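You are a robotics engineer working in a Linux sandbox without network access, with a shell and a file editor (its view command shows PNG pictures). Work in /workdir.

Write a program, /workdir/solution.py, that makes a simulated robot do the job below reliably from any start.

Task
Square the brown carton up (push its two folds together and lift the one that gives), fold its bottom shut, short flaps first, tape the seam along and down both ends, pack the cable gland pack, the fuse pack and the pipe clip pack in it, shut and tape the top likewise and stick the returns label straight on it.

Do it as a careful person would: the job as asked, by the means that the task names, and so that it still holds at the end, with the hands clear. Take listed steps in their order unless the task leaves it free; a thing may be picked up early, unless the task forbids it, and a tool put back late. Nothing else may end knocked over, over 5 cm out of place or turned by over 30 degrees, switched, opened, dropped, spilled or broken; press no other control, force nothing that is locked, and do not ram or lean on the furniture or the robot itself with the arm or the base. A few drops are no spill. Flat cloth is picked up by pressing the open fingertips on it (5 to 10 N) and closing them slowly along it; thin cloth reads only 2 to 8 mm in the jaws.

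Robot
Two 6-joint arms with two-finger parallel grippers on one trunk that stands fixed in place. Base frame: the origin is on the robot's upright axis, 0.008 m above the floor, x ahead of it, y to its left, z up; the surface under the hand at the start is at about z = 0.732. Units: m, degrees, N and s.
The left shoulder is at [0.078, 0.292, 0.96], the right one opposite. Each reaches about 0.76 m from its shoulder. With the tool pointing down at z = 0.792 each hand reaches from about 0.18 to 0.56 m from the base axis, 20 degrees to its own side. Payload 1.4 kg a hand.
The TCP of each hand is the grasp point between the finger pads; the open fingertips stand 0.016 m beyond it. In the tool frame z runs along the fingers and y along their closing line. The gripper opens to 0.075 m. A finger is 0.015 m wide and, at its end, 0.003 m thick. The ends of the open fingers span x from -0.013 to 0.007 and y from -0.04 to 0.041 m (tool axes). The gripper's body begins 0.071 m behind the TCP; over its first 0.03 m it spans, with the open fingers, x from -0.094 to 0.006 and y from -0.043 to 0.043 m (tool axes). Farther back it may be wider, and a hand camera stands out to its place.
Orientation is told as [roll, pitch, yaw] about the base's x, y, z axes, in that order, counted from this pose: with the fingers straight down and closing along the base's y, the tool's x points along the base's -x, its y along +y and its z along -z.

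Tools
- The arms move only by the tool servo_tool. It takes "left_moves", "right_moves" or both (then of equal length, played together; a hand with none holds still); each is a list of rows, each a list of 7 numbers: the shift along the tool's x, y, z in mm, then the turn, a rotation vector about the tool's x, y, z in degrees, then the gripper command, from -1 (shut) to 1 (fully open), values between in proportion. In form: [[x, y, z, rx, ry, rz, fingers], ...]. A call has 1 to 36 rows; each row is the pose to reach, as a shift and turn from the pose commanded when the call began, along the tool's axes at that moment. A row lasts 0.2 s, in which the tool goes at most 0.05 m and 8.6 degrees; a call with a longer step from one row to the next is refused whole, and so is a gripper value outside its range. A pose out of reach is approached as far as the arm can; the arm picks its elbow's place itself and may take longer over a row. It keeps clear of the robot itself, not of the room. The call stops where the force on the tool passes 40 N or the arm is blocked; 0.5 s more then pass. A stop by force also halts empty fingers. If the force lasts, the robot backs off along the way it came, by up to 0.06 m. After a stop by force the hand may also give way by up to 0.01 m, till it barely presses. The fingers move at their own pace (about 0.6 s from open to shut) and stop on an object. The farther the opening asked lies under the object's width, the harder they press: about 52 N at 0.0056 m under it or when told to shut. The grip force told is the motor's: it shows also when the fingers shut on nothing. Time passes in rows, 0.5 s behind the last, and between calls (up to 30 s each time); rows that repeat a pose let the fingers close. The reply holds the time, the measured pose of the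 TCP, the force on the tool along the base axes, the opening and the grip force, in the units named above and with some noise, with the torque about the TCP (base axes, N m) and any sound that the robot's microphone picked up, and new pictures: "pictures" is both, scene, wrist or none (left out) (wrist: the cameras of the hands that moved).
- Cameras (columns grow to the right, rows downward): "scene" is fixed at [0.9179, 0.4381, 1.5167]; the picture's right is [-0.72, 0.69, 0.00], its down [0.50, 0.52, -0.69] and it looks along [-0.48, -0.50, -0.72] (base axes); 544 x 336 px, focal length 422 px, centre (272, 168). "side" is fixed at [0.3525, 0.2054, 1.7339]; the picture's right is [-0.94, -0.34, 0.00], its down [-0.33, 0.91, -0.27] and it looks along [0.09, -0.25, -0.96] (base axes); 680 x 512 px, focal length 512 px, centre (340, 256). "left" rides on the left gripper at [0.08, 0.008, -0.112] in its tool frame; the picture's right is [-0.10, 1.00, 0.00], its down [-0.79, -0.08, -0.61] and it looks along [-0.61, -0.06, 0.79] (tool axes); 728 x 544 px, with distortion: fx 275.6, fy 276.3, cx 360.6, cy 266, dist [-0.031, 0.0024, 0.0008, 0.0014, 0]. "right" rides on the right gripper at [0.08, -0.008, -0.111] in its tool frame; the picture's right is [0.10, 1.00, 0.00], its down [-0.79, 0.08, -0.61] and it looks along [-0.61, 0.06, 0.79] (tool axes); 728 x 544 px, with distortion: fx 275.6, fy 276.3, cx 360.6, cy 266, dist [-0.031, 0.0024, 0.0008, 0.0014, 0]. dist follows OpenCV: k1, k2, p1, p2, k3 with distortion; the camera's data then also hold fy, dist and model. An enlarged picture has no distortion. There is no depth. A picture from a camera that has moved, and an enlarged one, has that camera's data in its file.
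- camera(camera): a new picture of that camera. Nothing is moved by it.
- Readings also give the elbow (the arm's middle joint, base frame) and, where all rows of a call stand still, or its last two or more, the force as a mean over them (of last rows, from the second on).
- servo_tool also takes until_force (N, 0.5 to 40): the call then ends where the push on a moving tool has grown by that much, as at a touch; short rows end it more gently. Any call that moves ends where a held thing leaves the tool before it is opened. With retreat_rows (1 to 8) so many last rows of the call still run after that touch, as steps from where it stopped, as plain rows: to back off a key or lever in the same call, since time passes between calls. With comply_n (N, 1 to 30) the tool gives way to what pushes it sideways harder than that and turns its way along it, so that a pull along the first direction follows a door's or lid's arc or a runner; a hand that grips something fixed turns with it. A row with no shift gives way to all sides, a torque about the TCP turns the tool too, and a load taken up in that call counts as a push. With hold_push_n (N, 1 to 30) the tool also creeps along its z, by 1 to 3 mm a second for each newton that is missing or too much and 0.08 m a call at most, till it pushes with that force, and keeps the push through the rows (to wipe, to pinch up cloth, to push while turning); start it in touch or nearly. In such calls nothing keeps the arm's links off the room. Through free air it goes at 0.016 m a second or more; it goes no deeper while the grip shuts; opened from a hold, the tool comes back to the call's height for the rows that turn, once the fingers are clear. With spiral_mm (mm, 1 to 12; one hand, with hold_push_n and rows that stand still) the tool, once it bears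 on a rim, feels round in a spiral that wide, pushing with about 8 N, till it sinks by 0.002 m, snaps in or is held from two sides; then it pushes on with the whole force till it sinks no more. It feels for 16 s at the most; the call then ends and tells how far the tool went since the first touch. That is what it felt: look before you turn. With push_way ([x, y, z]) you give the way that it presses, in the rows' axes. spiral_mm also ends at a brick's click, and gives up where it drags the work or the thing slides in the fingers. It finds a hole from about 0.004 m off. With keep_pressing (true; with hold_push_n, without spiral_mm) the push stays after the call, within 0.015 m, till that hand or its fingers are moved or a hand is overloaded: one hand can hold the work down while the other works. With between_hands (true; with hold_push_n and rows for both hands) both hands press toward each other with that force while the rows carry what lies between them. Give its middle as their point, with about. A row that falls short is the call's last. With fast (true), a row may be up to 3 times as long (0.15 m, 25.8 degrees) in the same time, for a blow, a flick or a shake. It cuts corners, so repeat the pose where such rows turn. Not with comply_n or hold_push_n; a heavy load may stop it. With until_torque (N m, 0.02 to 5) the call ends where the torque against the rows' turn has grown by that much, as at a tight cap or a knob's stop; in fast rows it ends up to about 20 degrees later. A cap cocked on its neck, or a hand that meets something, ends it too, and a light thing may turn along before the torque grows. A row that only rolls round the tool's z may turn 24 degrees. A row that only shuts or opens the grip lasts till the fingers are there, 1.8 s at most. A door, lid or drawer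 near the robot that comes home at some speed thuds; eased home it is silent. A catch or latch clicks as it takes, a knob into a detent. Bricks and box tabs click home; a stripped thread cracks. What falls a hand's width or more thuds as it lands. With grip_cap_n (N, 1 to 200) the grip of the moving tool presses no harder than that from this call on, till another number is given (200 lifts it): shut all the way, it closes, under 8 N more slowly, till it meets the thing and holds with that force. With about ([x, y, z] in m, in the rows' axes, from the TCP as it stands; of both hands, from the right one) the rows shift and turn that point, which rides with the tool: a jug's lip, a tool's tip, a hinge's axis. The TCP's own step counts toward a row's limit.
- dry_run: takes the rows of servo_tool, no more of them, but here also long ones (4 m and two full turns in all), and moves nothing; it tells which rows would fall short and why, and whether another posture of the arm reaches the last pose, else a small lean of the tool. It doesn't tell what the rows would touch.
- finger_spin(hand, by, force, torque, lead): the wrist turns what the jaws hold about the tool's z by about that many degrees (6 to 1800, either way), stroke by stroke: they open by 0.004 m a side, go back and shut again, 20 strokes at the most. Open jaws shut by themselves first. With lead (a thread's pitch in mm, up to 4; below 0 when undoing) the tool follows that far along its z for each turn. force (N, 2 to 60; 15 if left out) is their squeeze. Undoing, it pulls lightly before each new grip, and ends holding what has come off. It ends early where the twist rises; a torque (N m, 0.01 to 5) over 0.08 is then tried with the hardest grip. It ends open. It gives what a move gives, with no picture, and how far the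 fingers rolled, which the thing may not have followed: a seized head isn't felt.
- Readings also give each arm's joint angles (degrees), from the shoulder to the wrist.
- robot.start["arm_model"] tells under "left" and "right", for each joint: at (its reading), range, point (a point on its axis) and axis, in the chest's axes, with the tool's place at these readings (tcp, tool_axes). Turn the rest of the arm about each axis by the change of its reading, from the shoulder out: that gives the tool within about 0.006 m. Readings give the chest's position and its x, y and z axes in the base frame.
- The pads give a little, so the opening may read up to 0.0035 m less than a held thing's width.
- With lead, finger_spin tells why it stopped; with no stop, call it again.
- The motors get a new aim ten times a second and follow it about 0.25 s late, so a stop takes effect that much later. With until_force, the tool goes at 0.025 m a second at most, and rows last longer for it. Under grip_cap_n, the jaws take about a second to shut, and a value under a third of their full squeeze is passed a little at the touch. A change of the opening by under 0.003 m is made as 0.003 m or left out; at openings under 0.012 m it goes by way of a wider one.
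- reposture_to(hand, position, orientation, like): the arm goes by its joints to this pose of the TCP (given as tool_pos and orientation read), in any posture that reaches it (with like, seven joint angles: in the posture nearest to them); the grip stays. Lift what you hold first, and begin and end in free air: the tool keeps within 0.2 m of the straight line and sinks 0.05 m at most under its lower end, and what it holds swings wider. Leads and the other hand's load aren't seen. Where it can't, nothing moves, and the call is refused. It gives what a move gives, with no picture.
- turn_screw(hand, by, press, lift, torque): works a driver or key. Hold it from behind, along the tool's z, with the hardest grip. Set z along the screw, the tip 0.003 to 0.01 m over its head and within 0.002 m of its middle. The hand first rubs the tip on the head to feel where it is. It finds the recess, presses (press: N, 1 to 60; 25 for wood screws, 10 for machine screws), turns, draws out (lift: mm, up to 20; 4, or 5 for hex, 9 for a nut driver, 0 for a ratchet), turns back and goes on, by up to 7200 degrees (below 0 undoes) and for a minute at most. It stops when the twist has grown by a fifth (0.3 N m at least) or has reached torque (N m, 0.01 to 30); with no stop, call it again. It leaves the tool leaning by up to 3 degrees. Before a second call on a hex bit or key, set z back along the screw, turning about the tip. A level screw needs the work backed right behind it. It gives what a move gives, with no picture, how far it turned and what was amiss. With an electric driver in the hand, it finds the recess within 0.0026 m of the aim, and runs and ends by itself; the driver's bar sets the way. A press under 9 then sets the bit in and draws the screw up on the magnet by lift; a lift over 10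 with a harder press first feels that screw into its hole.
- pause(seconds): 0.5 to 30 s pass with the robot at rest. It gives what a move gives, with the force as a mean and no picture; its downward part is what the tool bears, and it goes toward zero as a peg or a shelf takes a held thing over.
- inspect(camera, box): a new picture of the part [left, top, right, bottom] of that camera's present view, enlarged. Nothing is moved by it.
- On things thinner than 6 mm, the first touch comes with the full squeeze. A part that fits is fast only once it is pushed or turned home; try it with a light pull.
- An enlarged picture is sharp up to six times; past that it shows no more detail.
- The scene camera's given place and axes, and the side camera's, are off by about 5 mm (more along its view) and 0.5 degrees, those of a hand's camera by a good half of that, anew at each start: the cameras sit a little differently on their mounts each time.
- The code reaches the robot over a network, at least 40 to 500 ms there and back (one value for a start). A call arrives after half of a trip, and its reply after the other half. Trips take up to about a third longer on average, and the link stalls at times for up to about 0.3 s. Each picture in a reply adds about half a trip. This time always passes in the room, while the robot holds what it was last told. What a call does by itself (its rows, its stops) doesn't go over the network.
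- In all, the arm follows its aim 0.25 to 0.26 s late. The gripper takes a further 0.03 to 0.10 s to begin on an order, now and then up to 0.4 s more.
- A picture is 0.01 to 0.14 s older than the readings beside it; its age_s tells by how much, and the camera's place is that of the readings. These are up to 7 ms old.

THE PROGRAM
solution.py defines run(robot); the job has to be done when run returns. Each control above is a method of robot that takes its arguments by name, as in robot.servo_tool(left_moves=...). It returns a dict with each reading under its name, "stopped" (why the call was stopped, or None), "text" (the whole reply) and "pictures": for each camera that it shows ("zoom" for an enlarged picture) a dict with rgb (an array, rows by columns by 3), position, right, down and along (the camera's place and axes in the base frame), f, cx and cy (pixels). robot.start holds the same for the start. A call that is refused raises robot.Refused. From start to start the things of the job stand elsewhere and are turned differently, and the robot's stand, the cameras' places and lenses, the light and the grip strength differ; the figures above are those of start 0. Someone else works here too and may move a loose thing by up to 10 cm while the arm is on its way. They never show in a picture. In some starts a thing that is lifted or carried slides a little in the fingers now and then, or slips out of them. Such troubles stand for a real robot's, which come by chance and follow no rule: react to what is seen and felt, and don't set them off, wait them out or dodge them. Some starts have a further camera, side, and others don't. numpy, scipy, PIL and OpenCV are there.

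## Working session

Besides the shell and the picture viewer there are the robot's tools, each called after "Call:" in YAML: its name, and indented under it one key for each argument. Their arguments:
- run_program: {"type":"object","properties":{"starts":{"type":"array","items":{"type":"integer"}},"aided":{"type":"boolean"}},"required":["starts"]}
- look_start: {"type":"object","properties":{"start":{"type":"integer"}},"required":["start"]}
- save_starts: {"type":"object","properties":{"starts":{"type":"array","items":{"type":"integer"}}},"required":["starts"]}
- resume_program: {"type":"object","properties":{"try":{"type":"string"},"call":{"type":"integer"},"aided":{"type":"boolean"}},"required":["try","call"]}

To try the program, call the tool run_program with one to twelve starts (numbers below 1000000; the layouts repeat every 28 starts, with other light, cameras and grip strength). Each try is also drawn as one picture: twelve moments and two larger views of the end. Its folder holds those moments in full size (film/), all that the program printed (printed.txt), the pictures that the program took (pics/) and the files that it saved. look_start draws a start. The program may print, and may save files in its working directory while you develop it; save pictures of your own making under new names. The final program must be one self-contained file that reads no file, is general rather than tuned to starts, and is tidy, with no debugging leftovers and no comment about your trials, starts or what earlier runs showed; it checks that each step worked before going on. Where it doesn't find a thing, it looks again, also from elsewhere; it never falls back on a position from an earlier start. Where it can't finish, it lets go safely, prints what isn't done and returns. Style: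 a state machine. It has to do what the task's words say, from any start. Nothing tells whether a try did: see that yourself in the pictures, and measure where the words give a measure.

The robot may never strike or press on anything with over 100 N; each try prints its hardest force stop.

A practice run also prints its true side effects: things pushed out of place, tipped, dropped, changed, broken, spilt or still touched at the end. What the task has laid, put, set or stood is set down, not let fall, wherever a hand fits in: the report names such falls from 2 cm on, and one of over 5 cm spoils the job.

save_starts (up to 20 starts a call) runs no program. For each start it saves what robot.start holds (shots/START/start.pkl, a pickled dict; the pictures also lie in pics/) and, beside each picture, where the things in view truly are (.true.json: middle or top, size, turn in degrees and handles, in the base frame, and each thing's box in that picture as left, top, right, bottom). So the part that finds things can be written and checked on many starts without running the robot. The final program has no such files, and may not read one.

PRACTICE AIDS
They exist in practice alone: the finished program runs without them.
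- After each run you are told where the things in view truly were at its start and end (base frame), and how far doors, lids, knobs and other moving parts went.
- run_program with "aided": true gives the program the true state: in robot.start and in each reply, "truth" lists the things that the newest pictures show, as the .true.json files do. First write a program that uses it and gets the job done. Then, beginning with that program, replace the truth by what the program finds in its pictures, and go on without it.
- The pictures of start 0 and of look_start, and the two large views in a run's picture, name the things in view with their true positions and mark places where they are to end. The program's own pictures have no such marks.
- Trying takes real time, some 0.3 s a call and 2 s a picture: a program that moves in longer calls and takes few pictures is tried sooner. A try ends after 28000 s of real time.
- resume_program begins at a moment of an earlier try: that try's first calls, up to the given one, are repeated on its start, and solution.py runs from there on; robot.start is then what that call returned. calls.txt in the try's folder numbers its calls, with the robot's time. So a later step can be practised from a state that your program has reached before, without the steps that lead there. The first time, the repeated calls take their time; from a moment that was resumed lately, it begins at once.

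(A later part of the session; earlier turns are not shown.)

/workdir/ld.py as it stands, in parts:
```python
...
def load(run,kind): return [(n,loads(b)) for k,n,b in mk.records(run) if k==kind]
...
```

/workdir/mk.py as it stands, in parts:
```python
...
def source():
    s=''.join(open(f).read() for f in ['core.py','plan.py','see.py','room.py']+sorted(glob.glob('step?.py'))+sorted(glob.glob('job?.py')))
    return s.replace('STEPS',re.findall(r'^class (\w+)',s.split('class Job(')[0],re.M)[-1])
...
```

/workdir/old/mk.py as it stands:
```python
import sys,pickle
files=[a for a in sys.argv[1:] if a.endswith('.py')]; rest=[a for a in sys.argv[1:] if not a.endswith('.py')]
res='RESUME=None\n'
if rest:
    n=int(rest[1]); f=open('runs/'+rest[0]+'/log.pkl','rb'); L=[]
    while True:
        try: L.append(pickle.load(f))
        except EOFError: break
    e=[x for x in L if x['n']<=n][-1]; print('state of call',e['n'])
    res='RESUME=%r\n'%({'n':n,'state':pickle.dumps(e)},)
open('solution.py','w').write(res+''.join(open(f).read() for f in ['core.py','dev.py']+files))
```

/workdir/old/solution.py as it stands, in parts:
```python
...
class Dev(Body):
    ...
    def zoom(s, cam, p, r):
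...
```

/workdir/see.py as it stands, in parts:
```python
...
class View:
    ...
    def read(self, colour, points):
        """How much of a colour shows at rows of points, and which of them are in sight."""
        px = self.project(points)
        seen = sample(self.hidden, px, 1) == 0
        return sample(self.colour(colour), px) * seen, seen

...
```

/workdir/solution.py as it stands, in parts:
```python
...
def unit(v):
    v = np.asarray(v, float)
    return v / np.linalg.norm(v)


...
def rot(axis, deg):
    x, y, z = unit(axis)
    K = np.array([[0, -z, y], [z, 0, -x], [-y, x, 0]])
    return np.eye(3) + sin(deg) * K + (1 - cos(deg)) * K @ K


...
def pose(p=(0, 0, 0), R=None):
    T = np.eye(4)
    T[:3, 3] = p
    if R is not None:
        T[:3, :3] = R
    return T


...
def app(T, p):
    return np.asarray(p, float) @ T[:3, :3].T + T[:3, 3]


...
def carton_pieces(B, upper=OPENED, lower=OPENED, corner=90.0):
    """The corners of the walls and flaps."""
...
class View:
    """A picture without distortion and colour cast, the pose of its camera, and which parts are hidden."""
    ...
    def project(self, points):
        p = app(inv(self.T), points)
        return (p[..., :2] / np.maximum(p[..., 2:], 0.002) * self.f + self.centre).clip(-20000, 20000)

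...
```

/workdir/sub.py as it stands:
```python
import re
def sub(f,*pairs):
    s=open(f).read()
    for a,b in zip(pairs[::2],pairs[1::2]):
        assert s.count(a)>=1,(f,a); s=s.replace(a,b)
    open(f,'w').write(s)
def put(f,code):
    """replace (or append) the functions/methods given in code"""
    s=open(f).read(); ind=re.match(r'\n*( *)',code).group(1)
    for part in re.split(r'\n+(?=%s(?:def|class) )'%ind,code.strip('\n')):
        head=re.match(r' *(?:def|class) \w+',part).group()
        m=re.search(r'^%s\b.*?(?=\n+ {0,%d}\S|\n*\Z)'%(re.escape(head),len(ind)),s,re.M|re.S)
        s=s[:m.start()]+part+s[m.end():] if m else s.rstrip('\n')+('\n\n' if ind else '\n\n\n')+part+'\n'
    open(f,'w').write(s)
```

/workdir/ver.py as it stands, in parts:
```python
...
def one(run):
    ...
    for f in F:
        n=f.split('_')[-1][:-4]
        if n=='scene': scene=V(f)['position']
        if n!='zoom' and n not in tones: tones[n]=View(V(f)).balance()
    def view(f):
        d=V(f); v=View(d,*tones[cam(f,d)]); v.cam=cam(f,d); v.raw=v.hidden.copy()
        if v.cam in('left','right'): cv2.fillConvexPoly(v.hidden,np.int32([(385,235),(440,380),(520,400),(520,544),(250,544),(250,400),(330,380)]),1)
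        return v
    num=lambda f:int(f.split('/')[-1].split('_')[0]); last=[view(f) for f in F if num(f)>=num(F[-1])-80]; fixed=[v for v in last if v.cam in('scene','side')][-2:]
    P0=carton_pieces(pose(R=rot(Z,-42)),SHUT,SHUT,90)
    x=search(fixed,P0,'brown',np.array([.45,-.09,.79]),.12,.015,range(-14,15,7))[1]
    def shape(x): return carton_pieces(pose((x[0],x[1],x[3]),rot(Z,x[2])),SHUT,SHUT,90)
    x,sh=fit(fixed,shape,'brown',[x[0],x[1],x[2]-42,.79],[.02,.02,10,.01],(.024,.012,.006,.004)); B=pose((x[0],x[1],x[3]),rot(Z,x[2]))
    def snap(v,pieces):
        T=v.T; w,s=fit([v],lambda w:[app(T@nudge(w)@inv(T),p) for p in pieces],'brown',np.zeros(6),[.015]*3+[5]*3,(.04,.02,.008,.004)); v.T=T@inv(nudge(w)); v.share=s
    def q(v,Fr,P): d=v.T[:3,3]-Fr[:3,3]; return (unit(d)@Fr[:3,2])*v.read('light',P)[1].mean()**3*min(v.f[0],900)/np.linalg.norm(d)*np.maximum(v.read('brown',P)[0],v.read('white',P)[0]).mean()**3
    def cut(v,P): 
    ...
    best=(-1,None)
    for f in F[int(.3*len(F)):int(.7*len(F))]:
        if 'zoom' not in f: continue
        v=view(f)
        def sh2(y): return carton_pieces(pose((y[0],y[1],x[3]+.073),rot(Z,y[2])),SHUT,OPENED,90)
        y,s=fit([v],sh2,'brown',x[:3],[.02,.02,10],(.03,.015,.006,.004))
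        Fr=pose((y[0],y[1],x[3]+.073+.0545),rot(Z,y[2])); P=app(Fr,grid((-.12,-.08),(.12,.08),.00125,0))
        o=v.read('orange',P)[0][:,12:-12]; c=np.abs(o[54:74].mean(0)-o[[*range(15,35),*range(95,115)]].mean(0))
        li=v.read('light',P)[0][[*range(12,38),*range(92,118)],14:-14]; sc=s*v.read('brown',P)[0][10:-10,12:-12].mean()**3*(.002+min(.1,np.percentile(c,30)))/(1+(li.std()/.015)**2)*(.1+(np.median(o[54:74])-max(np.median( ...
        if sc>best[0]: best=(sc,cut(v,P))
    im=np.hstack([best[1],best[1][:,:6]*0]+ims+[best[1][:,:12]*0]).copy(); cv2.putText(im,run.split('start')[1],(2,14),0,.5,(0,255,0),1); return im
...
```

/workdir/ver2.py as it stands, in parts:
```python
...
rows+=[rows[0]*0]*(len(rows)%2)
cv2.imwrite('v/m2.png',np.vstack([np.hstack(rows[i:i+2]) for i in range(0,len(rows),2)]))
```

```bash
cd /workdir && python3 - <<'E'
from sub import *
sub('ver.py',"last=[view(f) for f in F[-60:]]","num=lambda f:int(f.split('/')[-1].split('_')[0]); last=[view(f) for f in F if num(f)>=num(F[-1])-80]",
"sc=s*v.read('brown',P)[0][10:-10,12:-12].mean()**6*(.02+min(.1,np.percentile(c,15)))",
"li=v.read('light',P)[0][[*range(12,38),*range(92,118)],14:-14]; sc=s*v.read('brown',P)[0][10:-10,12:-12].mean()**3*(.002+min(.1,np.percentile(c,30)))/(1+(li.std()/.015)**2)*(.1+(np.median(o[54:74])-max(np.median(o[15:35]),np.median(o[95:115]))>.03))")
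E
timeout 500 python3 ver.py 192 519 521 522 525 526
```

```text
(no output)
```

View /workdir/v/m.png

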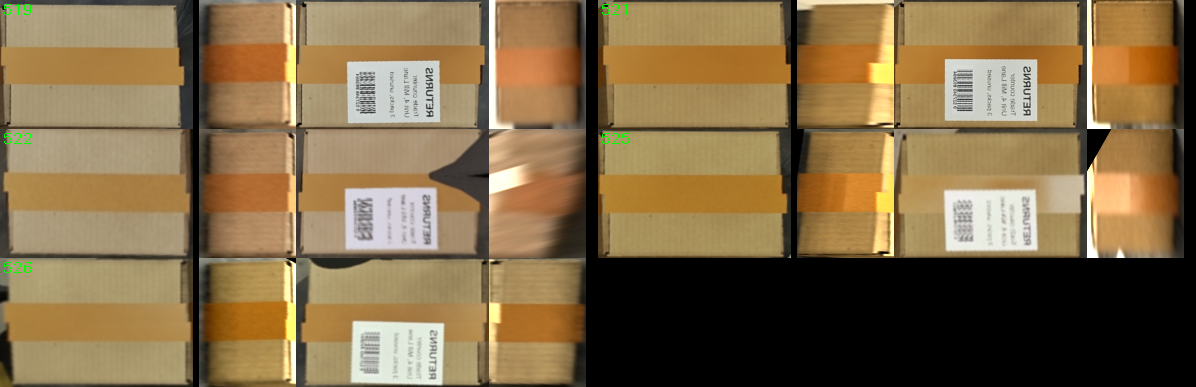

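```bash
cd /workdir && cmp solution.py old/final_193.py && echo same
```

```text
same
```

Call:
run_program:
  starts: [527,528,529,530,531,532,533,534]

```text
start 527: the program ran to its end; ended at 1138 s after 704 calls; force stops 0; side effects: none; picture: runs/193_start527/film.png
truly, at the start (base frame, m): brown carton middle [0.535, 0.078, 0.736], turned -111.0 degrees; cable gland pack middle [0.325, 0.29, 0.755], turned -86.0 degrees; brown carton inside top [0.493, 0.094, 0.813], turned -111.0 degrees; fuse pack middle [0.514, 0.427, 0.745], turned 118.0 degrees; pipe clip pack middle [0.372, 0.435, 0.754], turned -1.0 degrees; returns label middle [0.554, 0.307, 0.81], turned -88.0 degrees; brown carton back bottom flap middle [0.398, -0.03, 0.745], turned to 0.0 degrees (shut 90.0, open 0.0); brown carton right bottom flap middle [0.389, -0.064, 0.739], turned to -0.0 degrees (shut 90.0, open 0.0); brown carton left bottom flap middle [0.468, 0.142, 0.743], turned to 0.0 degrees (shut 90.0, open 0.0); brown carton back wall middle [0.481, -0.062, 0.745], turned to 178.0 degrees (shut 90.0, open 0.0); label feeder middle [0.58, 0.308, 0.772], turned -88.0 degrees; brown carton front bottom flap middle [0.452, 0.11, 0.736], turned to 0.0 degrees (shut 90.0, open 0.0); brown carton right wall middle [0.468, -0.094, 0.739], turned to 2.0 degrees (shut 90.0, open 0.0); brown carton left wall middle [0.548, 0.111, 0.743], turned to 2.0 degrees (shut 90.0, open 0.0); brown carton right top flap middle [0.547, -0.125, 0.739], turned to -0.0 degrees (shut 90.0, open 0.0); brown carton back top flap middle [0.564, -0.094, 0.745], turned to 0.0 degrees (shut 90.0, open 0.0)
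truly, at the end (base frame, m): brown carton middle [0.487, -0.036, 0.787], turned -43.0 degrees; cable gland pack middle [0.498, -0.099, 0.762], turned -46.0 degrees; brown carton inside top [0.435, -0.092, 0.742], turned -43.0 degrees; fuse pack middle [0.474, -0.129, 0.791], turned 136.0 degrees; pipe clip pack middle [0.45, -0.151, 0.761], turned -40.0 degrees; returns label middle [0.458, -0.065, 0.84], turned -132.0 degrees; brown carton back top flap middle [0.413, -0.124, 0.838], turned to 90.2 degrees (shut 90.0, open 0.0); brown carton back wall middle [0.387, -0.152, 0.787], turned to 92.1 degrees (shut 90.0, open 0.0); brown carton right top flap middle [0.49, -0.145, 0.834], turned to 90.0 degrees (shut 90.0, open 0.0); brown carton left top flap middle [0.384, -0.043, 0.834], turned to 90.0 degrees (shut 90.0, open 0.0); brown carton front top flap middle [0.461, -0.064, 0.837], turned to 90.3 degrees (shut 90.0, open 0.0); brown carton right wall middle [0.519, -0.17, 0.787], turned to 87.9 degrees (shut 90.0, open 0.0); blue tape gun middle [0.486, -0.402, 0.764], turned 12.0 degrees; brown carton back bottom flap middle [0.413, -0.124, 0.736], turned to 90.0 degrees (shut 90.0, open 0.0); brown carton left wall middle [0.354, -0.018, 0.787], turned to 87.9 degrees (shut 90.0, open 0.0); label feeder middle [0.58, 0.308, 0.772], turned -88.0 degrees
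truly, parts that move: brown carton back bottom flap turns from 90 (shut) to 0 (open) degrees: 0 at the start, -14.5 to 90.3 on the way, 90 at the end; brown carton right bottom flap turns from 90 (shut) to 0 (open) degrees: -0 at the start, -0 to 115.9 on the way, 89.7 at the end; brown carton left bottom flap turns from 90 (shut) to 0 (open) degrees: 0 at the start, 0 to 116.8 on the way, 89.7 at the end; brown carton back wall turns from 90 (shut) to 0 (open) degrees: 178 at the start, 45 to 178 on the way, 92.1 at the end; brown carton front bottom flap turns from 90 (shut) to 0 (open) degrees: 0 at the start, -2.3 to 90.3 on the way, 90 at the end; brown carton right wall turns from 90 (shut) to 0 (open) degrees: 2 at the start, 2 to 135 on the way, 87.9 at the end; brown carton left wall turns from 90 (shut) to 0 (open) degrees: 2 at the start, 2 to 135 on the way, 87.9 at the end; brown carton right top flap turns from 90 (shut) to 0 (open) degrees: -0 at the start, -0 to 111.2 on the way, 90 at the end
The job is done.

start 528: the program ran to its end; ended at 1178 s after 770 calls; force stops 0; side effects: none; picture: runs/193_start528/film.png
truly, at the start (base frame, m): brown carton middle [0.454, -0.152, 0.744], turned -105.0 degrees; cable gland pack middle [0.397, 0.109, 0.762], turned 42.0 degrees; brown carton inside top [0.41, -0.141, 0.821], turned -105.0 degrees; fuse pack middle [0.518, 0.081, 0.752], turned -155.0 degrees; pipe clip pack middle [0.602, 0.24, 0.761], turned 135.0 degrees; returns label middle [0.697, 0.076, 0.817], turned -109.0 degrees; brown carton front bottom flap middle [0.368, -0.13, 0.744], turned to 0.0 degrees (shut 90.0, open 0.0); brown carton left bottom flap middle [0.38, -0.097, 0.75], turned to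 0.0 degrees (shut 90.0, open 0.0); brown carton back bottom flap middle [0.329, -0.275, 0.753], turned to 0.0 degrees (shut 90.0, open 0.0); brown carton left wall middle [0.463, -0.119, 0.75], turned to 2.0 degrees (shut 90.0, open 0.0); brown carton back wall middle [0.415, -0.297, 0.753], turned to 178.0 degrees (shut 90.0, open 0.0); brown carton left top flap middle [0.545, -0.14, 0.75], turned to 0.0 degrees (shut 90.0, open 0.0); brown carton front top flap middle [0.539, -0.175, 0.744], turned to 0.0 degrees (shut 90.0, open 0.0); brown carton back top flap middle [0.501, -0.32, 0.753], turned to 0.0 degrees (shut 90.0, open 0.0)
truly, at the end (base frame, m): brown carton middle [0.495, -0.039, 0.795], turned -43.0 degrees; cable gland pack middle [0.504, -0.099, 0.769], turned -51.0 degrees; brown carton inside top [0.442, -0.095, 0.75], turned -43.0 degrees; fuse pack middle [0.482, -0.131, 0.799], turned 135.0 degrees; pipe clip pack middle [0.455, -0.153, 0.768], turned 139.0 degrees; returns label middle [0.469, -0.07, 0.847], turned -133.0 degrees; brown carton back top flap middle [0.419, -0.127, 0.845], turned to 90.2 degrees (shut 90.0, open 0.0); brown carton back wall middle [0.393, -0.154, 0.795], turned to 92.1 degrees (shut 90.0, open 0.0); brown carton right top flap middle [0.497, -0.148, 0.841], turned to 90.0 degrees (shut 90.0, open 0.0); brown carton left top flap middle [0.391, -0.045, 0.841], turned to 90.0 degrees (shut 90.0, open 0.0); brown carton front top flap middle [0.469, -0.067, 0.845], turned to 90.3 degrees (shut 90.0, open 0.0); brown carton right wall middle [0.525, -0.174, 0.795], turned to 87.9 degrees (shut 90.0, open 0.0); brown carton back bottom flap middle [0.419, -0.127, 0.744], turned to 90.0 degrees (shut 90.0, open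 0.0); brown carton left wall middle [0.363, -0.02, 0.795], turned to 87.9 degrees (shut 90.0, open 0.0); brown carton left bottom flap middle [0.391, -0.045, 0.748], turned to 89.7 degrees (shut 90.0, open 0.0); blue tape gun middle [0.472, -0.529, 0.771], turned -21.0 degrees
truly, parts that move: brown carton front bottom flap turns from 90 (shut) to 0 (open) degrees: 0 at the start, -2.4 to 90.3 on the way, 90 at the end; brown carton left bottom flap turns from 90 (shut) to 0 (open) degrees: 0 at the start, 0 to 113.9 on the way, 89.7 at the end; brown carton back bottom flap turns from 90 (shut) to 0 (open) degrees: 0 at the start, -13.9 to 90.3 on the way, 90 at the end; brown carton left wall turns from 90 (shut) to 0 (open) degrees: 2 at the start, 2 to 135 on the way, 87.9 at the end; brown carton back wall turns from 90 (shut) to 0 (open) degrees: 178 at the start, 45 to 178 on the way, 92.1 at the end; brown carton left top flap turns from 90 (shut) to 0 (open) degrees: 0 at the start, 0 to 115.6 on the way, 90 at the end; brown carton front top flap turns from 90 (shut) to 0 (open) degrees: 0 at the start, -9.4 to 90.3 on the way, 90.3 at the end; brown carton back top flap turns from 90 (shut) to 0 (open) degrees: 0 at the start, 0 to 90.3 on the way, 90.2 at the end
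The job is done.

start 529: the program ran to its end; ended at 1085 s after 764 calls; force stops 0; side effects: none; picture: runs/193_start529/film.png
truly, at the start (base frame, m): brown carton middle [0.392, -0.165, 0.733], turned -102.0 degrees; cable gland pack middle [0.598, 0.221, 0.751], turned 178.0 degrees; brown carton inside top [0.348, -0.155, 0.809], turned -102.0 degrees; fuse pack middle [0.456, -0.01, 0.741], turned -13.0 degrees; pipe clip pack middle [0.581, 0.022, 0.75], turned 168.0 degrees; returns label middle [0.698, -0.005, 0.806], turned -101.0 degrees; brown carton front bottom flap middle [0.305, -0.146, 0.733], turned to 0.0 degrees (shut 90.0, open 0.0); brown carton back bottom flap middle [0.273, -0.293, 0.742], turned to 0.0 degrees (shut 90.0, open 0.0); brown carton back wall middle [0.36, -0.311, 0.742], turned to 178.0 degrees (shut 90.0, open 0.0); brown carton left bottom flap middle [0.316, -0.112, 0.739], turned to 0.0 degrees (shut 90.0, open 0.0); brown carton left wall middle [0.399, -0.13, 0.739], turned to 2.0 degrees (shut 90.0, open 0.0); brown carton front top flap middle [0.479, -0.183, 0.733], turned to 0.0 degrees (shut 90.0, open 0.0); brown carton back top flap middle [0.447, -0.33, 0.742], turned to 0.0 degrees (shut 90.0, open 0.0); brown carton left top flap middle [0.482, -0.148, 0.739], turned to 0.0 degrees (shut 90.0, open 0.0)
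truly, at the end (base frame, m): brown carton middle [0.49, -0.037, 0.783], turned -42.0 degrees; cable gland pack middle [0.499, -0.092, 0.758], turned 134.0 degrees; brown carton inside top [0.439, -0.094, 0.739], turned -42.0 degrees; fuse pack middle [0.476, -0.13, 0.787], turned -43.0 degrees; pipe clip pack middle [0.454, -0.153, 0.757], turned 141.0 degrees; returns label middle [0.461, -0.072, 0.836], turned -132.0 degrees; brown carton back top flap middle [0.417, -0.127, 0.834], turned to 90.2 degrees (shut 90.0, open 0.0); brown carton back wall middle [0.391, -0.155, 0.783], turned to 92.0 degrees (shut 90.0, open 0.0); brown carton right top flap middle [0.494, -0.146, 0.83], turned to 90.0 degrees (shut 90.0, open 0.0); brown carton left top flap middle [0.386, -0.046, 0.83], turned to 90.0 degrees (shut 90.0, open 0.0); brown carton front top flap middle [0.464, -0.066, 0.834], turned to 90.3 degrees (shut 90.0, open 0.0); brown carton right wall middle [0.524, -0.171, 0.783], turned to 88.0 degrees (shut 90.0, open 0.0); brown carton back bottom flap middle [0.417, -0.127, 0.733], turned to 90.0 degrees (shut 90.0, open 0.0); brown carton left wall middle [0.357, -0.021, 0.783], turned to 88.0 degrees (shut 90.0, open 0.0); brown carton left bottom flap middle [0.386, -0.046, 0.736], turned to 89.7 degrees (shut 90.0, open 0.0); brown carton front bottom flap middle [0.464, -0.066, 0.733], turned to 90.0 degrees (shut 90.0, open 0.0)
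truly, parts that move: brown carton front bottom flap turns from 90 (shut) to 0 (open) degrees: 0 at the start, 0 to 90.3 on the way, 90 at the end; brown carton back bottom flap turns from 90 (shut) to 0 (open) degrees: 0 at the start, -8.7 to 90.3 on the way, 90 at the end; brown carton back wall turns from 90 (shut) to 0 (open) degrees: 178 at the start, 45 to 178 on the way, 92 at the end; brown carton left bottom flap turns from 90 (shut) to 0 (open) degrees: 0 at the start, 0 to 113.4 on the way, 89.7 at the end; brown carton left wall turns from 90 (shut) to 0 (open) degrees: 2 at the start, 2 to 135 on the way, 88 at the end; brown carton front top flap turns from 90 (shut) to 0 (open) degrees: 0 at the start, -8.9 to 90.3 on the way, 90.3 at the end; brown carton back top flap turns from 90 (shut) to 0 (open) degrees: 0 at the start, 0 to 90.3 on the way, 90.2 at the end; brown carton left top flap turns from 90 (shut) to 0 (open) degrees: 0 at the start, 0 to 118 on the way, 90 at the end
The job is done.

start 530: the program ran to its end; ended at 1128 s after 732 calls; force stops 0; side effects: none; picture: runs/193_start530/film.png
truly, at the start (base frame, m): brown carton middle [0.381, -0.164, 0.741], turned -8.0 degrees; cable gland pack middle [0.314, 0.105, 0.759], turned -75.0 degrees; brown carton inside top [0.374, -0.208, 0.818], turned -8.0 degrees; fuse pack middle [0.479, 0.254, 0.749], turned 36.0 degrees; pipe clip pack middle [0.45, 0.106, 0.758], turned 132.0 degrees; returns label middle [0.563, 0.1, 0.815], turned -89.0 degrees; brown carton left bottom flap middle [0.334, -0.243, 0.748], turned to 0.0 degrees (shut 90.0, open 0.0); brown carton left wall middle [0.346, -0.159, 0.748], turned to 2.0 degrees (shut 90.0,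 open 0.0); brown carton front bottom flap middle [0.368, -0.252, 0.741], turned to 0.0 degrees (shut 90.0, open 0.0); brown carton left top flap middle [0.358, -0.075, 0.748], turned to 0.0 degrees (shut 90.0, open 0.0); brown carton front top flap middle [0.393, -0.076, 0.741], turned to 0.0 degrees (shut 90.0, open 0.0); brown carton back bottom flap middle [0.516, -0.274, 0.75], turned to 0.0 degrees (shut 90.0, open 0.0); brown carton back wall middle [0.529, -0.186, 0.75], turned to 178.0 degrees (shut 90.0, open 0.0); brown carton back top flap middle [0.542, -0.098, 0.75], turned to 0.0 degrees (shut 90.0, open 0.0); brown carton right top flap middle [0.576, -0.107, 0.744], turned to -0.0 degrees (shut 90.0, open 0.0)
truly, at the end (base frame, m): brown carton middle [0.481, -0.048, 0.792], turned -42.0 degrees; cable gland pack middle [0.489, -0.108, 0.766], turned -48.0 degrees; brown carton inside top [0.43, -0.105, 0.747], turned -42.0 degrees; fuse pack middle [0.473, -0.145, 0.796], turned -43.0 degrees; pipe clip pack middle [0.444, -0.159, 0.765], turned 139.0 degrees; returns label middle [0.457, -0.084, 0.844], turned -129.0 degrees; brown carton back top flap middle [0.408, -0.138, 0.842], turned to 90.2 degrees (shut 90.0, open 0.0); brown carton back wall middle [0.382, -0.166, 0.792], turned to 92.1 degrees (shut 90.0, open 0.0); brown carton right top flap middle [0.486, -0.158, 0.839], turned to 90.0 degrees (shut 90.0, open 0.0); brown carton left top flap middle [0.378, -0.057, 0.839], turned to 90.0 degrees (shut 90.0, open 0.0); brown carton front top flap middle [0.456, -0.077, 0.842], turned to 90.3 degrees (shut 90.0, open 0.0); brown carton right wall middle [0.515, -0.182, 0.792], turned to 87.9 degrees (shut 90.0, open 0.0); brown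 carton back bottom flap middle [0.408, -0.138, 0.741], turned to 90.0 degrees (shut 90.0, open 0.0); brown carton left wall middle [0.349, -0.032, 0.792], turned to 87.9 degrees (shut 90.0, open 0.0); brown carton left bottom flap middle [0.378, -0.057, 0.745], turned to 89.7 degrees (shut 90.0, open 0.0); brown carton front bottom flap middle [0.456, -0.077, 0.741], turned to 90.0 degrees (shut 90.0, open 0.0)
truly, parts that move: brown carton left bottom flap turns from 90 (shut) to 0 (open) degrees: 0 at the start, 0 to 113.8 on the way, 89.7 at the end; brown carton left wall turns from 90 (shut) to 0 (open) degrees: 2 at the start, 2 to 135 on the way, 87.9 at the end; brown carton front bottom flap turns from 90 (shut) to 0 (open) degrees: 0 at the start, -2.9 to 90.3 on the way, 90 at the end; brown carton left top flap turns from 90 (shut) to 0 (open) degrees: 0 at the start, 0 to 117.9 on the way, 90 at the end; brown carton front top flap turns from 90 (shut) to 0 (open) degrees: 0 at the start, -9.1 to 90.3 on the way, 90.3 at the end; brown carton back bottom flap turns from 90 (shut) to 0 (open) degrees: 0 at the start, -12.5 to 90.3 on the way, 90 at the end; brown carton back wall turns from 90 (shut) to 0 (open) degrees: 178 at the start, 45 to 178 on the way, 92.1 at the end; brown carton back top flap turns from 90 (shut) to 0 (open) degrees: 0 at the start, -0.3 to 90.3 on the way, 90.2 at the end
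The job is done.

start 531: the program ran to its end; ended at 1491 s after 894 calls; force stops 0; side effects: none; picture: runs/193_start531/film.png
truly, at the start (base frame, m): brown carton middle [0.542, -0.238, 0.744], turned -95.0 degrees; cable gland pack middle [0.532, -0.008, 0.762], turned -179.0 degrees; brown carton inside top [0.498, -0.233, 0.82], turned -95.0 degrees; fuse pack middle [0.696, 0.016, 0.752], turned 58.0 degrees; pipe clip pack middle [0.721, 0.153, 0.761], turned 104.0 degrees; returns label middle [0.78, -0.043, 0.817], turned -106.0 degrees; brown carton left bottom flap middle [0.461, -0.194, 0.75], turned to 0.0 degrees (shut 90.0, open 0.0); brown carton front bottom flap middle [0.454, -0.229, 0.744], turned to 0.0 degrees (shut 90.0, open 0.0); brown carton back bottom flap middle [0.439, -0.378, 0.753], turned to 0.0 degrees (shut 90.0, open 0.0); brown carton left wall middle [0.545, -0.203, 0.75], turned to 2.0 degrees (shut 90.0, open 0.0); brown carton right bottom flap middle [0.44, -0.414, 0.746], turned to -0.0 degrees (shut 90.0, open 0.0); brown carton back wall middle [0.528, -0.387, 0.753], turned to 178.0 degrees (shut 90.0, open 0.0); brown carton right wall middle [0.524, -0.422, 0.746], turned to 2.0 degrees (shut 90.0, open 0.0); brown carton left top flap middle [0.63, -0.211, 0.75], turned to 0.0 degrees (shut 90.0, open 0.0); brown carton front top flap middle [0.631, -0.246, 0.744], turned to 0.0 degrees (shut 90.0, open 0.0)
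truly, at the end (base frame, m): brown carton middle [0.573, -0.034, 0.794], turned -37.0 degrees; cable gland pack middle [0.595, -0.091, 0.769], turned 139.0 degrees; brown carton inside top [0.526, -0.095, 0.75], turned -37.0 degrees; fuse pack middle [0.576, -0.132, 0.798], turned 141.0 degrees; pipe clip pack middle [0.552, -0.152, 0.768], turned 141.0 degrees; returns label middle [0.557, -0.07, 0.847], turned -127.0 degrees; brown carton back top flap middle [0.507, -0.128, 0.845], turned to 90.2 degrees (shut 90.0, open 0.0); brown carton back wall middle [0.483, -0.158, 0.794], turned to 91.8 degrees (shut 90.0, open 0.0); brown carton left top flap middle [0.47, -0.05, 0.841], turned to 90.0 degrees (shut 90.0, open 0.0); brown carton right top flap middle [0.586, -0.142, 0.841], turned to 90.0 degrees (shut 90.0, open 0.0); brown carton left wall middle [0.439, -0.028, 0.794], turned to 88.2 degrees (shut 90.0, open 0.0); brown carton front top flap middle [0.55, -0.064, 0.845], turned to 90.3 degrees (shut 90.0, open 0.0); brown carton back bottom flap middle [0.507, -0.128, 0.744], turned to 90.0 degrees (shut 90.0, open 0.0); brown carton left bottom flap middle [0.47, -0.05, 0.747], turned to 89.7 degrees (shut 90.0, open 0.0); brown carton right wall middle [0.617, -0.164, 0.794], turned to 88.2 degrees (shut 90.0, open 0.0)
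truly, parts that move: brown carton left bottom flap turns from 90 (shut) to 0 (open) degrees: 0 at the start, 0 to 110.7 on the way, 89.7 at the end; brown carton front bottom flap turns from 90 (shut) to 0 (open) degrees: 0 at the start, -4.3 to 90.3 on the way, 90 at the end; brown carton back bottom flap turns from 90 (shut) to 0 (open) degrees: 0 at the start, -8.1 to 90.3 on the way, 90 at the end; brown carton left wall turns from 90 (shut) to 0 (open) degrees: 2 at the start, 2 to 135 on the way, 88.2 at the end; brown carton right bottom flap turns from 90 (shut) to 0 (open) degrees: -0 at the start, -0 to 119.1 on the way, 89.7 at the end; brown carton back wall turns from 90 (shut) to 0 (open) degrees: 178 at the start, 45 to 178 on the way, 91.8 at the end; brown carton right wall turns from 90 (shut) to 0 (open) degrees: 2 at the start, 2 to 135 on the way, 88.2 at the end; brown carton left top flap turns from 90 (shut) to 0 (open) degrees: 0 at the start, 0 to 115.6 on the way, 90 at the end
arrange: an arm has been stopped
finish_tape: the tape has torn on the way
The job is done.

start 532: the program ran to its end; ended at 1297 s after 728 calls; force stops 0; side effects: none; picture: runs/193_start532/film.png
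truly, at the start (base frame, m): brown carton middle [0.435, -0.124, 0.738], turned -12.0 degrees; cable gland pack middle [0.339, 0.168, 0.757], turned -89.0 degrees; brown carton inside top [0.426, -0.168, 0.815], turned -12.0 degrees; fuse pack middle [0.453, 0.214, 0.747], turned -22.0 degrees; pipe clip pack middle [0.441, 0.32, 0.756], turned 171.0 degrees; returns label middle [0.566, 0.17, 0.812], turned -117.0 degrees; brown carton left wall middle [0.401, -0.117, 0.745], turned to 2.0 degrees (shut 90.0, open 0.0); brown carton left top flap middle [0.418, -0.034, 0.745], turned to 0.0 degrees (shut 90.0, open 0.0); brown carton left bottom flap middle [0.383, -0.2, 0.745], turned to 0.0 degrees (shut 90.0, open 0.0); brown carton front top flap middle [0.453, -0.037, 0.738], turned to 0.0 degrees (shut 90.0, open 0.0); brown carton front bottom flap middle [0.417, -0.211, 0.738], turned to 0.0 degrees (shut 90.0, open 0.0); brown carton back wall middle [0.582, -0.154, 0.748], turned to 178.0 degrees (shut 90.0, open 0.0); brown carton back top flap middle [0.6, -0.067, 0.748], turned to 0.0 degrees (shut 90.0, open 0.0); brown carton back bottom flap middle [0.564, -0.241, 0.748], turned to 0.0 degrees (shut 90.0, open 0.0)
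truly, at the end (base frame, m): brown carton middle [0.492, -0.034, 0.789], turned -44.0 degrees; cable gland pack middle [0.504, -0.096, 0.764], turned -47.0 degrees; brown carton inside top [0.439, -0.089, 0.744], turned -44.0 degrees; fuse pack middle [0.479, -0.123, 0.793], turned -45.0 degrees; pipe clip pack middle [0.452, -0.146, 0.763], turned 139.0 degrees; returns label middle [0.467, -0.073, 0.842], turned -134.0 degrees; brown carton back top flap middle [0.416, -0.121, 0.84], turned to 90.2 degrees (shut 90.0, open 0.0); brown carton back wall middle [0.39, -0.149, 0.789], turned to 92.1 degrees (shut 90.0, open 0.0); brown carton right top flap middle [0.494, -0.143, 0.836], turned to 90.0 degrees (shut 90.0, open 0.0); brown carton left top flap middle [0.389, -0.04, 0.836], turned to 90.0 degrees (shut 90.0, open 0.0); brown carton front top flap middle [0.466, -0.061, 0.84], turned to 90.3 degrees (shut 90.0, open 0.0); brown carton right wall middle [0.522, -0.168, 0.789], turned to 87.9 degrees (shut 90.0, open 0.0); brown carton back bottom flap middle [0.416, -0.121, 0.738], turned to 90.0 degrees (shut 90.0, open 0.0); brown carton left wall middle [0.36, -0.014, 0.789], turned to 87.9 degrees (shut 90.0, open 0.0); blue tape gun middle [0.503, -0.491, 0.766], turned 8.0 degrees; brown carton left bottom flap middle [0.389, -0.04, 0.742], turned to 89.7 degrees (shut 90.0, open 0.0)
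truly, parts that move: brown carton left wall turns from 90 (shut) to 0 (open) degrees: 2 at the start, 2 to 135 on the way, 87.9 at the end; brown carton left top flap turns from 90 (shut) to 0 (open) degrees: 0 at the start, 0 to 115.3 on the way, 90 at the end; brown carton left bottom flap turns from 90 (shut) to 0 (open) degrees: 0 at the start, 0 to 113.3 on the way, 89.7 at the end; brown carton front top flap turns from 90 (shut) to 0 (open) degrees: 0 at the start, -9.3 to 90.3 on the way, 90.3 at the end; brown carton front bottom flap turns from 90 (shut) to 0 (open) degrees: 0 at the start, -0.2 to 90.3 on the way, 90 at the end; brown carton back wall turns from 90 (shut) to 0 (open) degrees: 178 at the start, 45 to 178 on the way, 92.1 at the end; brown carton back top flap turns from 90 (shut) to 0 (open) degrees: 0 at the start, -0.8 to 90.3 on the way, 90.2 at the end; brown carton back bottom flap turns from 90 (shut) to 0 (open) degrees: 0 at the start, -9.1 to 90.3 on the way, 90 at the end
The job is done.

start 533: the program ran to its end; ended at 1287 s after 912 calls; force stops 0; side effects: none; picture: runs/193_start533/film.png
truly, at the start (base frame, m): brown carton middle [0.35, -0.22, 0.748], turned -111.0 degrees; cable gland pack middle [0.439, -0.015, 0.766], turned 166.0 degrees; brown carton inside top [0.308, -0.204, 0.825], turned -111.0 degrees; fuse pack middle [0.6, -0.193, 0.756], turned -44.0 degrees; pipe clip pack middle [0.535, 0.129, 0.765], turned -127.0 degrees; returns label middle [0.614, -0.011, 0.822], turned -121.0 degrees; brown carton left wall middle [0.362, -0.188, 0.755], turned to 2.0 degrees (shut 90.0, open 0.0); brown carton left bottom flap middle [0.283, -0.157, 0.755], turned to 0.0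 degrees (shut 90.0, open 0.0); brown carton front bottom flap middle [0.267, -0.188, 0.748], turned to 0.0 degrees (shut 90.0, open 0.0); brown carton left top flap middle [0.442, -0.219, 0.755], turned to 0.0 degrees (shut 90.0, open 0.0); brown carton front top flap middle [0.432, -0.253, 0.748], turned to 0.0 degrees (shut 90.0, open 0.0); brown carton back wall middle [0.295, -0.36, 0.757], turned to 178.0 degrees (shut 90.0, open 0.0); brown carton back bottom flap middle [0.212, -0.328, 0.757], turned to 0.0 degrees (shut 90.0, open 0.0); brown carton back top flap middle [0.378, -0.392, 0.757], turned to 0.0 degrees (shut 90.0, open 0.0); leaflet middle [0.627, -0.418, 0.879], turned -133.0 degrees; label feeder middle [0.636, -0.024, 0.784], turned -121.0 degrees
truly, at the end (base frame, m): brown carton middle [0.489, -0.085, 0.799], turned -45.0 degrees; cable gland pack middle [0.485, -0.135, 0.773], turned 132.0 degrees; brown carton inside top [0.435, -0.14, 0.754], turned -45.0 degrees; fuse pack middle [0.475, -0.179, 0.803], turned -47.0 degrees; pipe clip pack middle [0.447, -0.192, 0.772], turned 138.0 degrees; returns label middle [0.454, -0.118, 0.851], turned -135.0 degrees; brown carton back top flap middle [0.41, -0.17, 0.849], turned to 90.2 degrees (shut 90.0, open 0.0); brown carton back wall middle [0.384, -0.197, 0.799], turned to 91.4 degrees (shut 90.0, open 0.0); brown carton right top flap middle [0.488, -0.193, 0.846], turned to 90.0 degrees (shut 90.0, open 0.0); brown carton left top flap middle [0.385, -0.089, 0.846], turned to 90.0 degrees (shut 90.0, open 0.0); brown carton front top flap middle [0.462, -0.112, 0.849], turned to 90.3 degrees (shut 90.0, open 0.0); brown carton right wall middle [0.516, -0.22, 0.799], turned to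 88.6 degrees (shut 90.0, open 0.0); brown carton back bottom flap middle [0.41, -0.17, 0.748], turned to 90.0 degrees (shut 90.0, open 0.0); brown carton left wall middle [0.357, -0.062, 0.799], turned to 88.6 degrees (shut 90.0, open 0.0); brown carton left bottom flap middle [0.385, -0.089, 0.752], turned to 89.7 degrees (shut 90.0, open 0.0); brown carton front bottom flap middle [0.462, -0.112, 0.748], turned to 90.0 degrees (shut 90.0, open 0.0)
truly, parts that move: brown carton left wall turns from 90 (shut) to 0 (open) degrees: 2 at the start, 2 to 135 on the way, 88.6 at the end; brown carton left bottom flap turns from 90 (shut) to 0 (open) degrees: 0 at the start, 0 to 111.8 on the way, 89.7 at the end; brown carton front bottom flap turns from 90 (shut) to 0 (open) degrees: 0 at the start, -3.9 to 90.3 on the way, 90 at the end; brown carton left top flap turns from 90 (shut) to 0 (open) degrees: 0 at the start, 0 to 111.9 on the way, 90 at the end; brown carton front top flap turns from 90 (shut) to 0 (open) degrees: 0 at the start, -8.8 to 90.3 on the way, 90.3 at the end; brown carton back wall turns from 90 (shut) to 0 (open) degrees: 178 at the start, 45 to 178 on the way, 91.4 at the end; brown carton back bottom flap turns from 90 (shut) to 0 (open) degrees: 0 at the start, -12.4 to 90.3 on the way, 90 at the end; brown carton back top flap turns from 90 (shut) to 0 (open) degrees: 0 at the start, -0.4 to 90.3 on the way, 90.2 at the end
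start_tape: the roller is off the seam
The job is done.

start 534: the program ran to its end; ended at 1019 s after 735 calls; force stops 0; side effects: none; picture: runs/193_start534/film.png
truly, at the start (base frame, m): brown carton middle [0.43, -0.155, 0.733], turned -107.0 degrees; cable gland pack middle [0.368, 0.135, 0.752], turned -97.0 degrees; brown carton inside top [0.387, -0.142, 0.81], turned -107.0 degrees; fuse pack middle [0.414, 0.032, 0.742], turned 171.0 degrees; pipe clip pack middle [0.374, 0.286, 0.751], turned -104.0 degrees; returns label middle [0.582, 0.178, 0.807], turned -85.0 degrees; brown carton left bottom flap middle [0.359, -0.096, 0.74], turned to 0.0 degrees (shut 90.0, open 0.0); brown carton front bottom flap middle [0.345, -0.129, 0.733], turned to 0.0 degrees (shut 90.0, open 0.0); brown carton left wall middle [0.44, -0.122, 0.74], turned to 2.0 degrees (shut 90.0, open 0.0); brown carton back bottom flap middle [0.3, -0.272, 0.743], turned to 0.0 degrees (shut 90.0, open 0.0); brown carton back wall middle [0.385, -0.298, 0.743], turned to 178.0 degrees (shut 90.0, open 0.0); brown carton right bottom flap middle [0.293, -0.306, 0.736], turned to -0.0 degrees (shut 90.0, open 0.0); brown carton left top flap middle [0.521, -0.147, 0.74], turned to 0.0 degrees (shut 90.0, open 0.0); brown carton front top flap middle [0.514, -0.182, 0.733], turned to 0.0 degrees (shut 90.0, open 0.0); brown carton right wall middle [0.374, -0.332, 0.736], turned to 2.0 degrees (shut 90.0, open 0.0); label feeder middle [0.607, 0.18, 0.769], turned -85.0 degrees
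truly, at the end (base frame, m): brown carton middle [0.486, -0.027, 0.784], turned -42.0 degrees; cable gland pack middle [0.493, -0.085, 0.759], turned -44.0 degrees; brown carton inside top [0.434, -0.084, 0.739], turned -42.0 degrees; fuse pack middle [0.474, -0.121, 0.788], turned 136.0 degrees; pipe clip pack middle [0.45, -0.14, 0.758], turned 141.0 degrees; returns label middle [0.455, -0.055, 0.837], turned -132.0 degrees; brown carton back top flap middle [0.412, -0.116, 0.835], turned to 90.2 degrees (shut 90.0, open 0.0); brown carton back wall middle [0.387, -0.144, 0.784], turned to 92.0 degrees (shut 90.0, open 0.0); brown carton right top flap middle [0.49, -0.136, 0.831], turned to 90.0 degrees (shut 90.0, open 0.0); brown carton left top flap middle [0.383, -0.035, 0.831], turned to 90.0 degrees (shut 90.0, open 0.0); brown carton front top flap middle [0.46, -0.056, 0.835], turned to 90.3 degrees (shut 90.0, open 0.0); brown carton right wall middle [0.519, -0.161, 0.784], turned to 88.0 degrees (shut 90.0, open 0.0); brown carton back bottom flap middle [0.412, -0.116, 0.733], turned to 90.0 degrees (shut 90.0, open 0.0); brown carton left wall middle [0.354, -0.011, 0.784], turned to 88.0 degrees (shut 90.0, open 0.0); brown carton left bottom flap middle [0.383, -0.035, 0.737], turned to 89.7 degrees (shut 90.0, open 0.0); blue tape gun middle [0.429, -0.55, 0.761], turned -12.0 degrees
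truly, parts that move: brown carton left bottom flap turns from 90 (shut) to 0 (open) degrees: 0 at the start, 0 to 112.3 on the way, 89.7 at the end; brown carton front bottom flap turns from 90 (shut) to 0 (open) degrees: 0 at the start, 0 to 90.3 on the way, 90 at the end; brown carton left wall turns from 90 (shut) to 0 (open) degrees: 2 at the start, 2 to 135 on the way, 88 at the end; brown carton back bottom flap turns from 90 (shut) to 0 (open) degrees: 0 at the start, -7.3 to 90.3 on the way, 90 at the end; brown carton back wall turns from 90 (shut) to 0 (open) degrees: 178 at the start, 45 to 178 on the way, 92 at the end; brown carton right bottom flap turns from 90 (shut) to 0 (open) degrees: -0 at the start, -0 to 113.7 on the way, 89.7 at the end; brown carton left top flap turns from 90 (shut) to 0 (open) degrees: 0 at the start, 0 to 120.7 on the way, 90 at the end; brown carton front top flap turns from 90 (shut) to 0 (open) degrees: 0 at the start, -8.5 to 90.3 on the way, 90.3 at the end
The job is done.
```

```bash
cd /workdir && timeout 560 python3 ver.py 193
```

```text
(no output)
```

View /workdir/v/m.png

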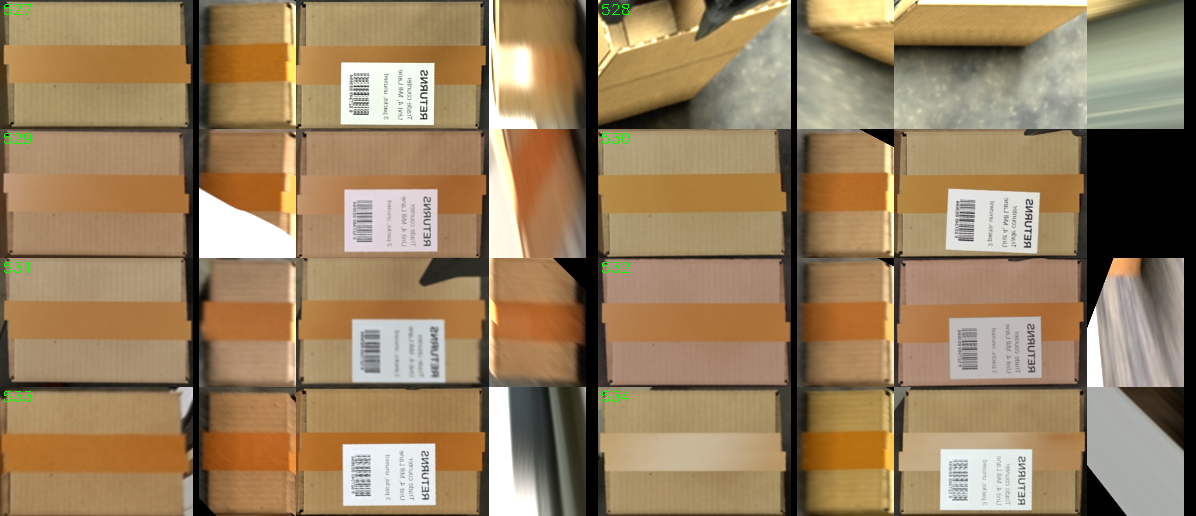

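```bash
cd /workdir && cat > ver3.py <<'E'
"""ver3.py RUN start:x,y,yaw ...: raw crops of the right end after taping (true 'inside top' place given)"""
import sys,json,glob; A=sys.argv[1:]; sys.argv=sys.argv[:1]
import mk
exec(compile(mk.source(),'solution.py','exec'))
num=lambda f:int(f.split('/')[-1].split('_')[0]); rows=[]
for a in A[1:]:
    s,p=a.split(':'); x,y,yaw=map(float,p.split(',')); B=pose((x/1000,y/1000,.79),rot(Z,yaw)); E=app(B,.114*X)
    F=sorted(glob.glob('runs/%s_start%s/pics/*.png'%(A[0],s)),key=num); C=[]
    for f in [f for f in F if num(f)>=num(F[-1])-112]:
        d=json.load(open(f[:-4]+'.json')); d['rgb']=cv2.imread(f)[...,::-1]; v=View(d); w=v.T[:3,3]-E; px=v.project(E); h,wd=v.hidden.shape
        if 10<px[0]<wd-10 and 10<px[1]<(h-10 if 'zoom' in f or abs(px[0]-385)>130 else 260): C.append((unit(w)@B[:3,0],f,v,px,.11*v.f[0]/np.linalg.norm(w)))
    C.sort(key=lambda c:-c[0]); ims=[]; seen=[]
    for c,f,v,px,r in C:
        if len(ims)<2 and all(np.linalg.norm(v.T[:3,3]-p)>.03 for p in seen):
            seen.append(v.T[:3,3]); im=cv2.resize(cv2.getRectSubPix(v.rgb,(int(2*r),int(2*r)),tuple(map(float,px))),(150,150),interpolation=cv2.INTER_CUBIC)
            im=(im*min(2.5,150/np.median(im[55:95,55:95,0]))).clip(0,255).astype('u1')[...,::-1].copy(); cv2.putText(im,'%s %s %.2f'%(s,f.split('/')[-1][:5],c),(2,12),0,.4,(0,255,0),1); ims.append(im)
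    rows.append(np.hstack(ims+[np.zeros((150,150,3),'u1')]*(2-len(ims))))
rows+=[rows[0]*0]*(-len(rows)%4); cv2.imwrite('v/m2.png',np.vstack([np.hstack(rows[i:i+4]) for i in range(0,len(rows),4)]))
E
timeout 300 python3 ver3.py 193 527:435,-92,-43 528:442,-95,-43 529:439,-94,-42 530:430,-105,-42 531:526,-95,-37 532:439,-89,-44 533:435,-140,-45 534:434,-84,-42
python3 - <<'E'
from sub import *
sub('ver.py',"    def shape(x): return carton_pieces(pose((x[0]","    if np.hypot(x[0]-.44,x[1]+.095)>.05 and 'near' in A: x=np.array([.44,-.095,0])\n    def shape(x): return carton_pieces(pose((x[0]")
E
timeout 250 python3 ver.py 193 528 near; python3 -c "
import cv2,numpy as np
a=cv2.imread('v/m2.png'); b=cv2.imread('v/m.png'); b=np.pad(b,((0,0),(0,a.shape[1]-b.shape[1]),(0,0))); cv2.imwrite('v/m2.png',np.vstack([a,b]))"
```

```text
(no output)
```

View /workdir/v/m2.png

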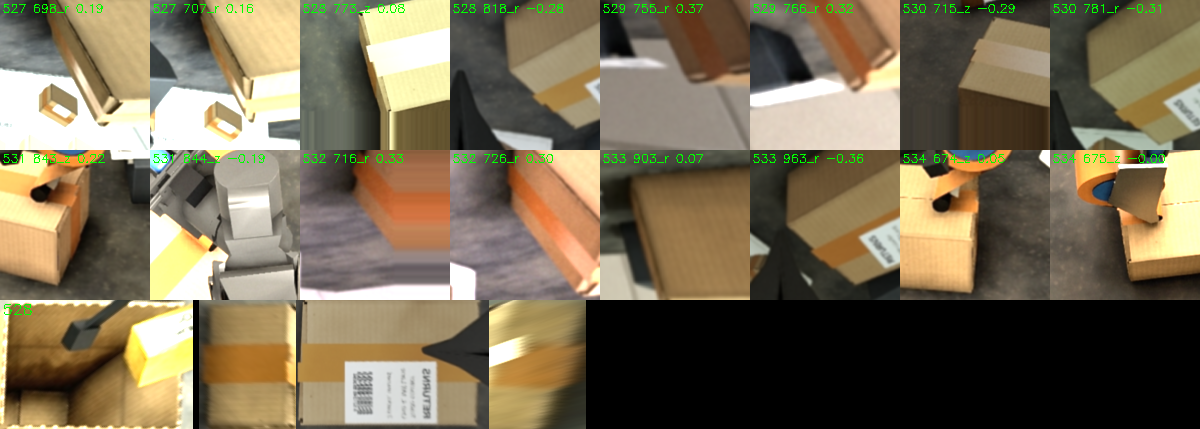

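```bash
cd /workdir && cmp solution.py old/final_193.py && python3 - <<'E'
import glob,cv2,numpy as np
num=lambda f:int(f.split('/')[-1].split('_')[0])
F=sorted(glob.glob('runs/193_start528/pics/*zoom.png'),key=num); F=[f for f in F if 345<num(f)<420][::2][:5]
G=sorted(glob.glob('runs/193_start530/pics/*right.png'),key=num); G=[f for f in G if num(f)>num(G[-1])-100][:5]
def t(f): im=cv2.resize(cv2.imread(f),(240,180),interpolation=cv2.INTER_AREA); cv2.putText(im,f[14:17]+' '+f.split('/')[-1][:5],(2,12),0,.4,(0,255,0),1); return im
row=lambda L:np.hstack([t(f) for f in L]+[np.zeros((180,240,3),'u1')]*(5-len(L)))
cv2.imwrite('v/m2.png',np.vstack([row(F),row(G)]))
E
```

```text
(no output)
```

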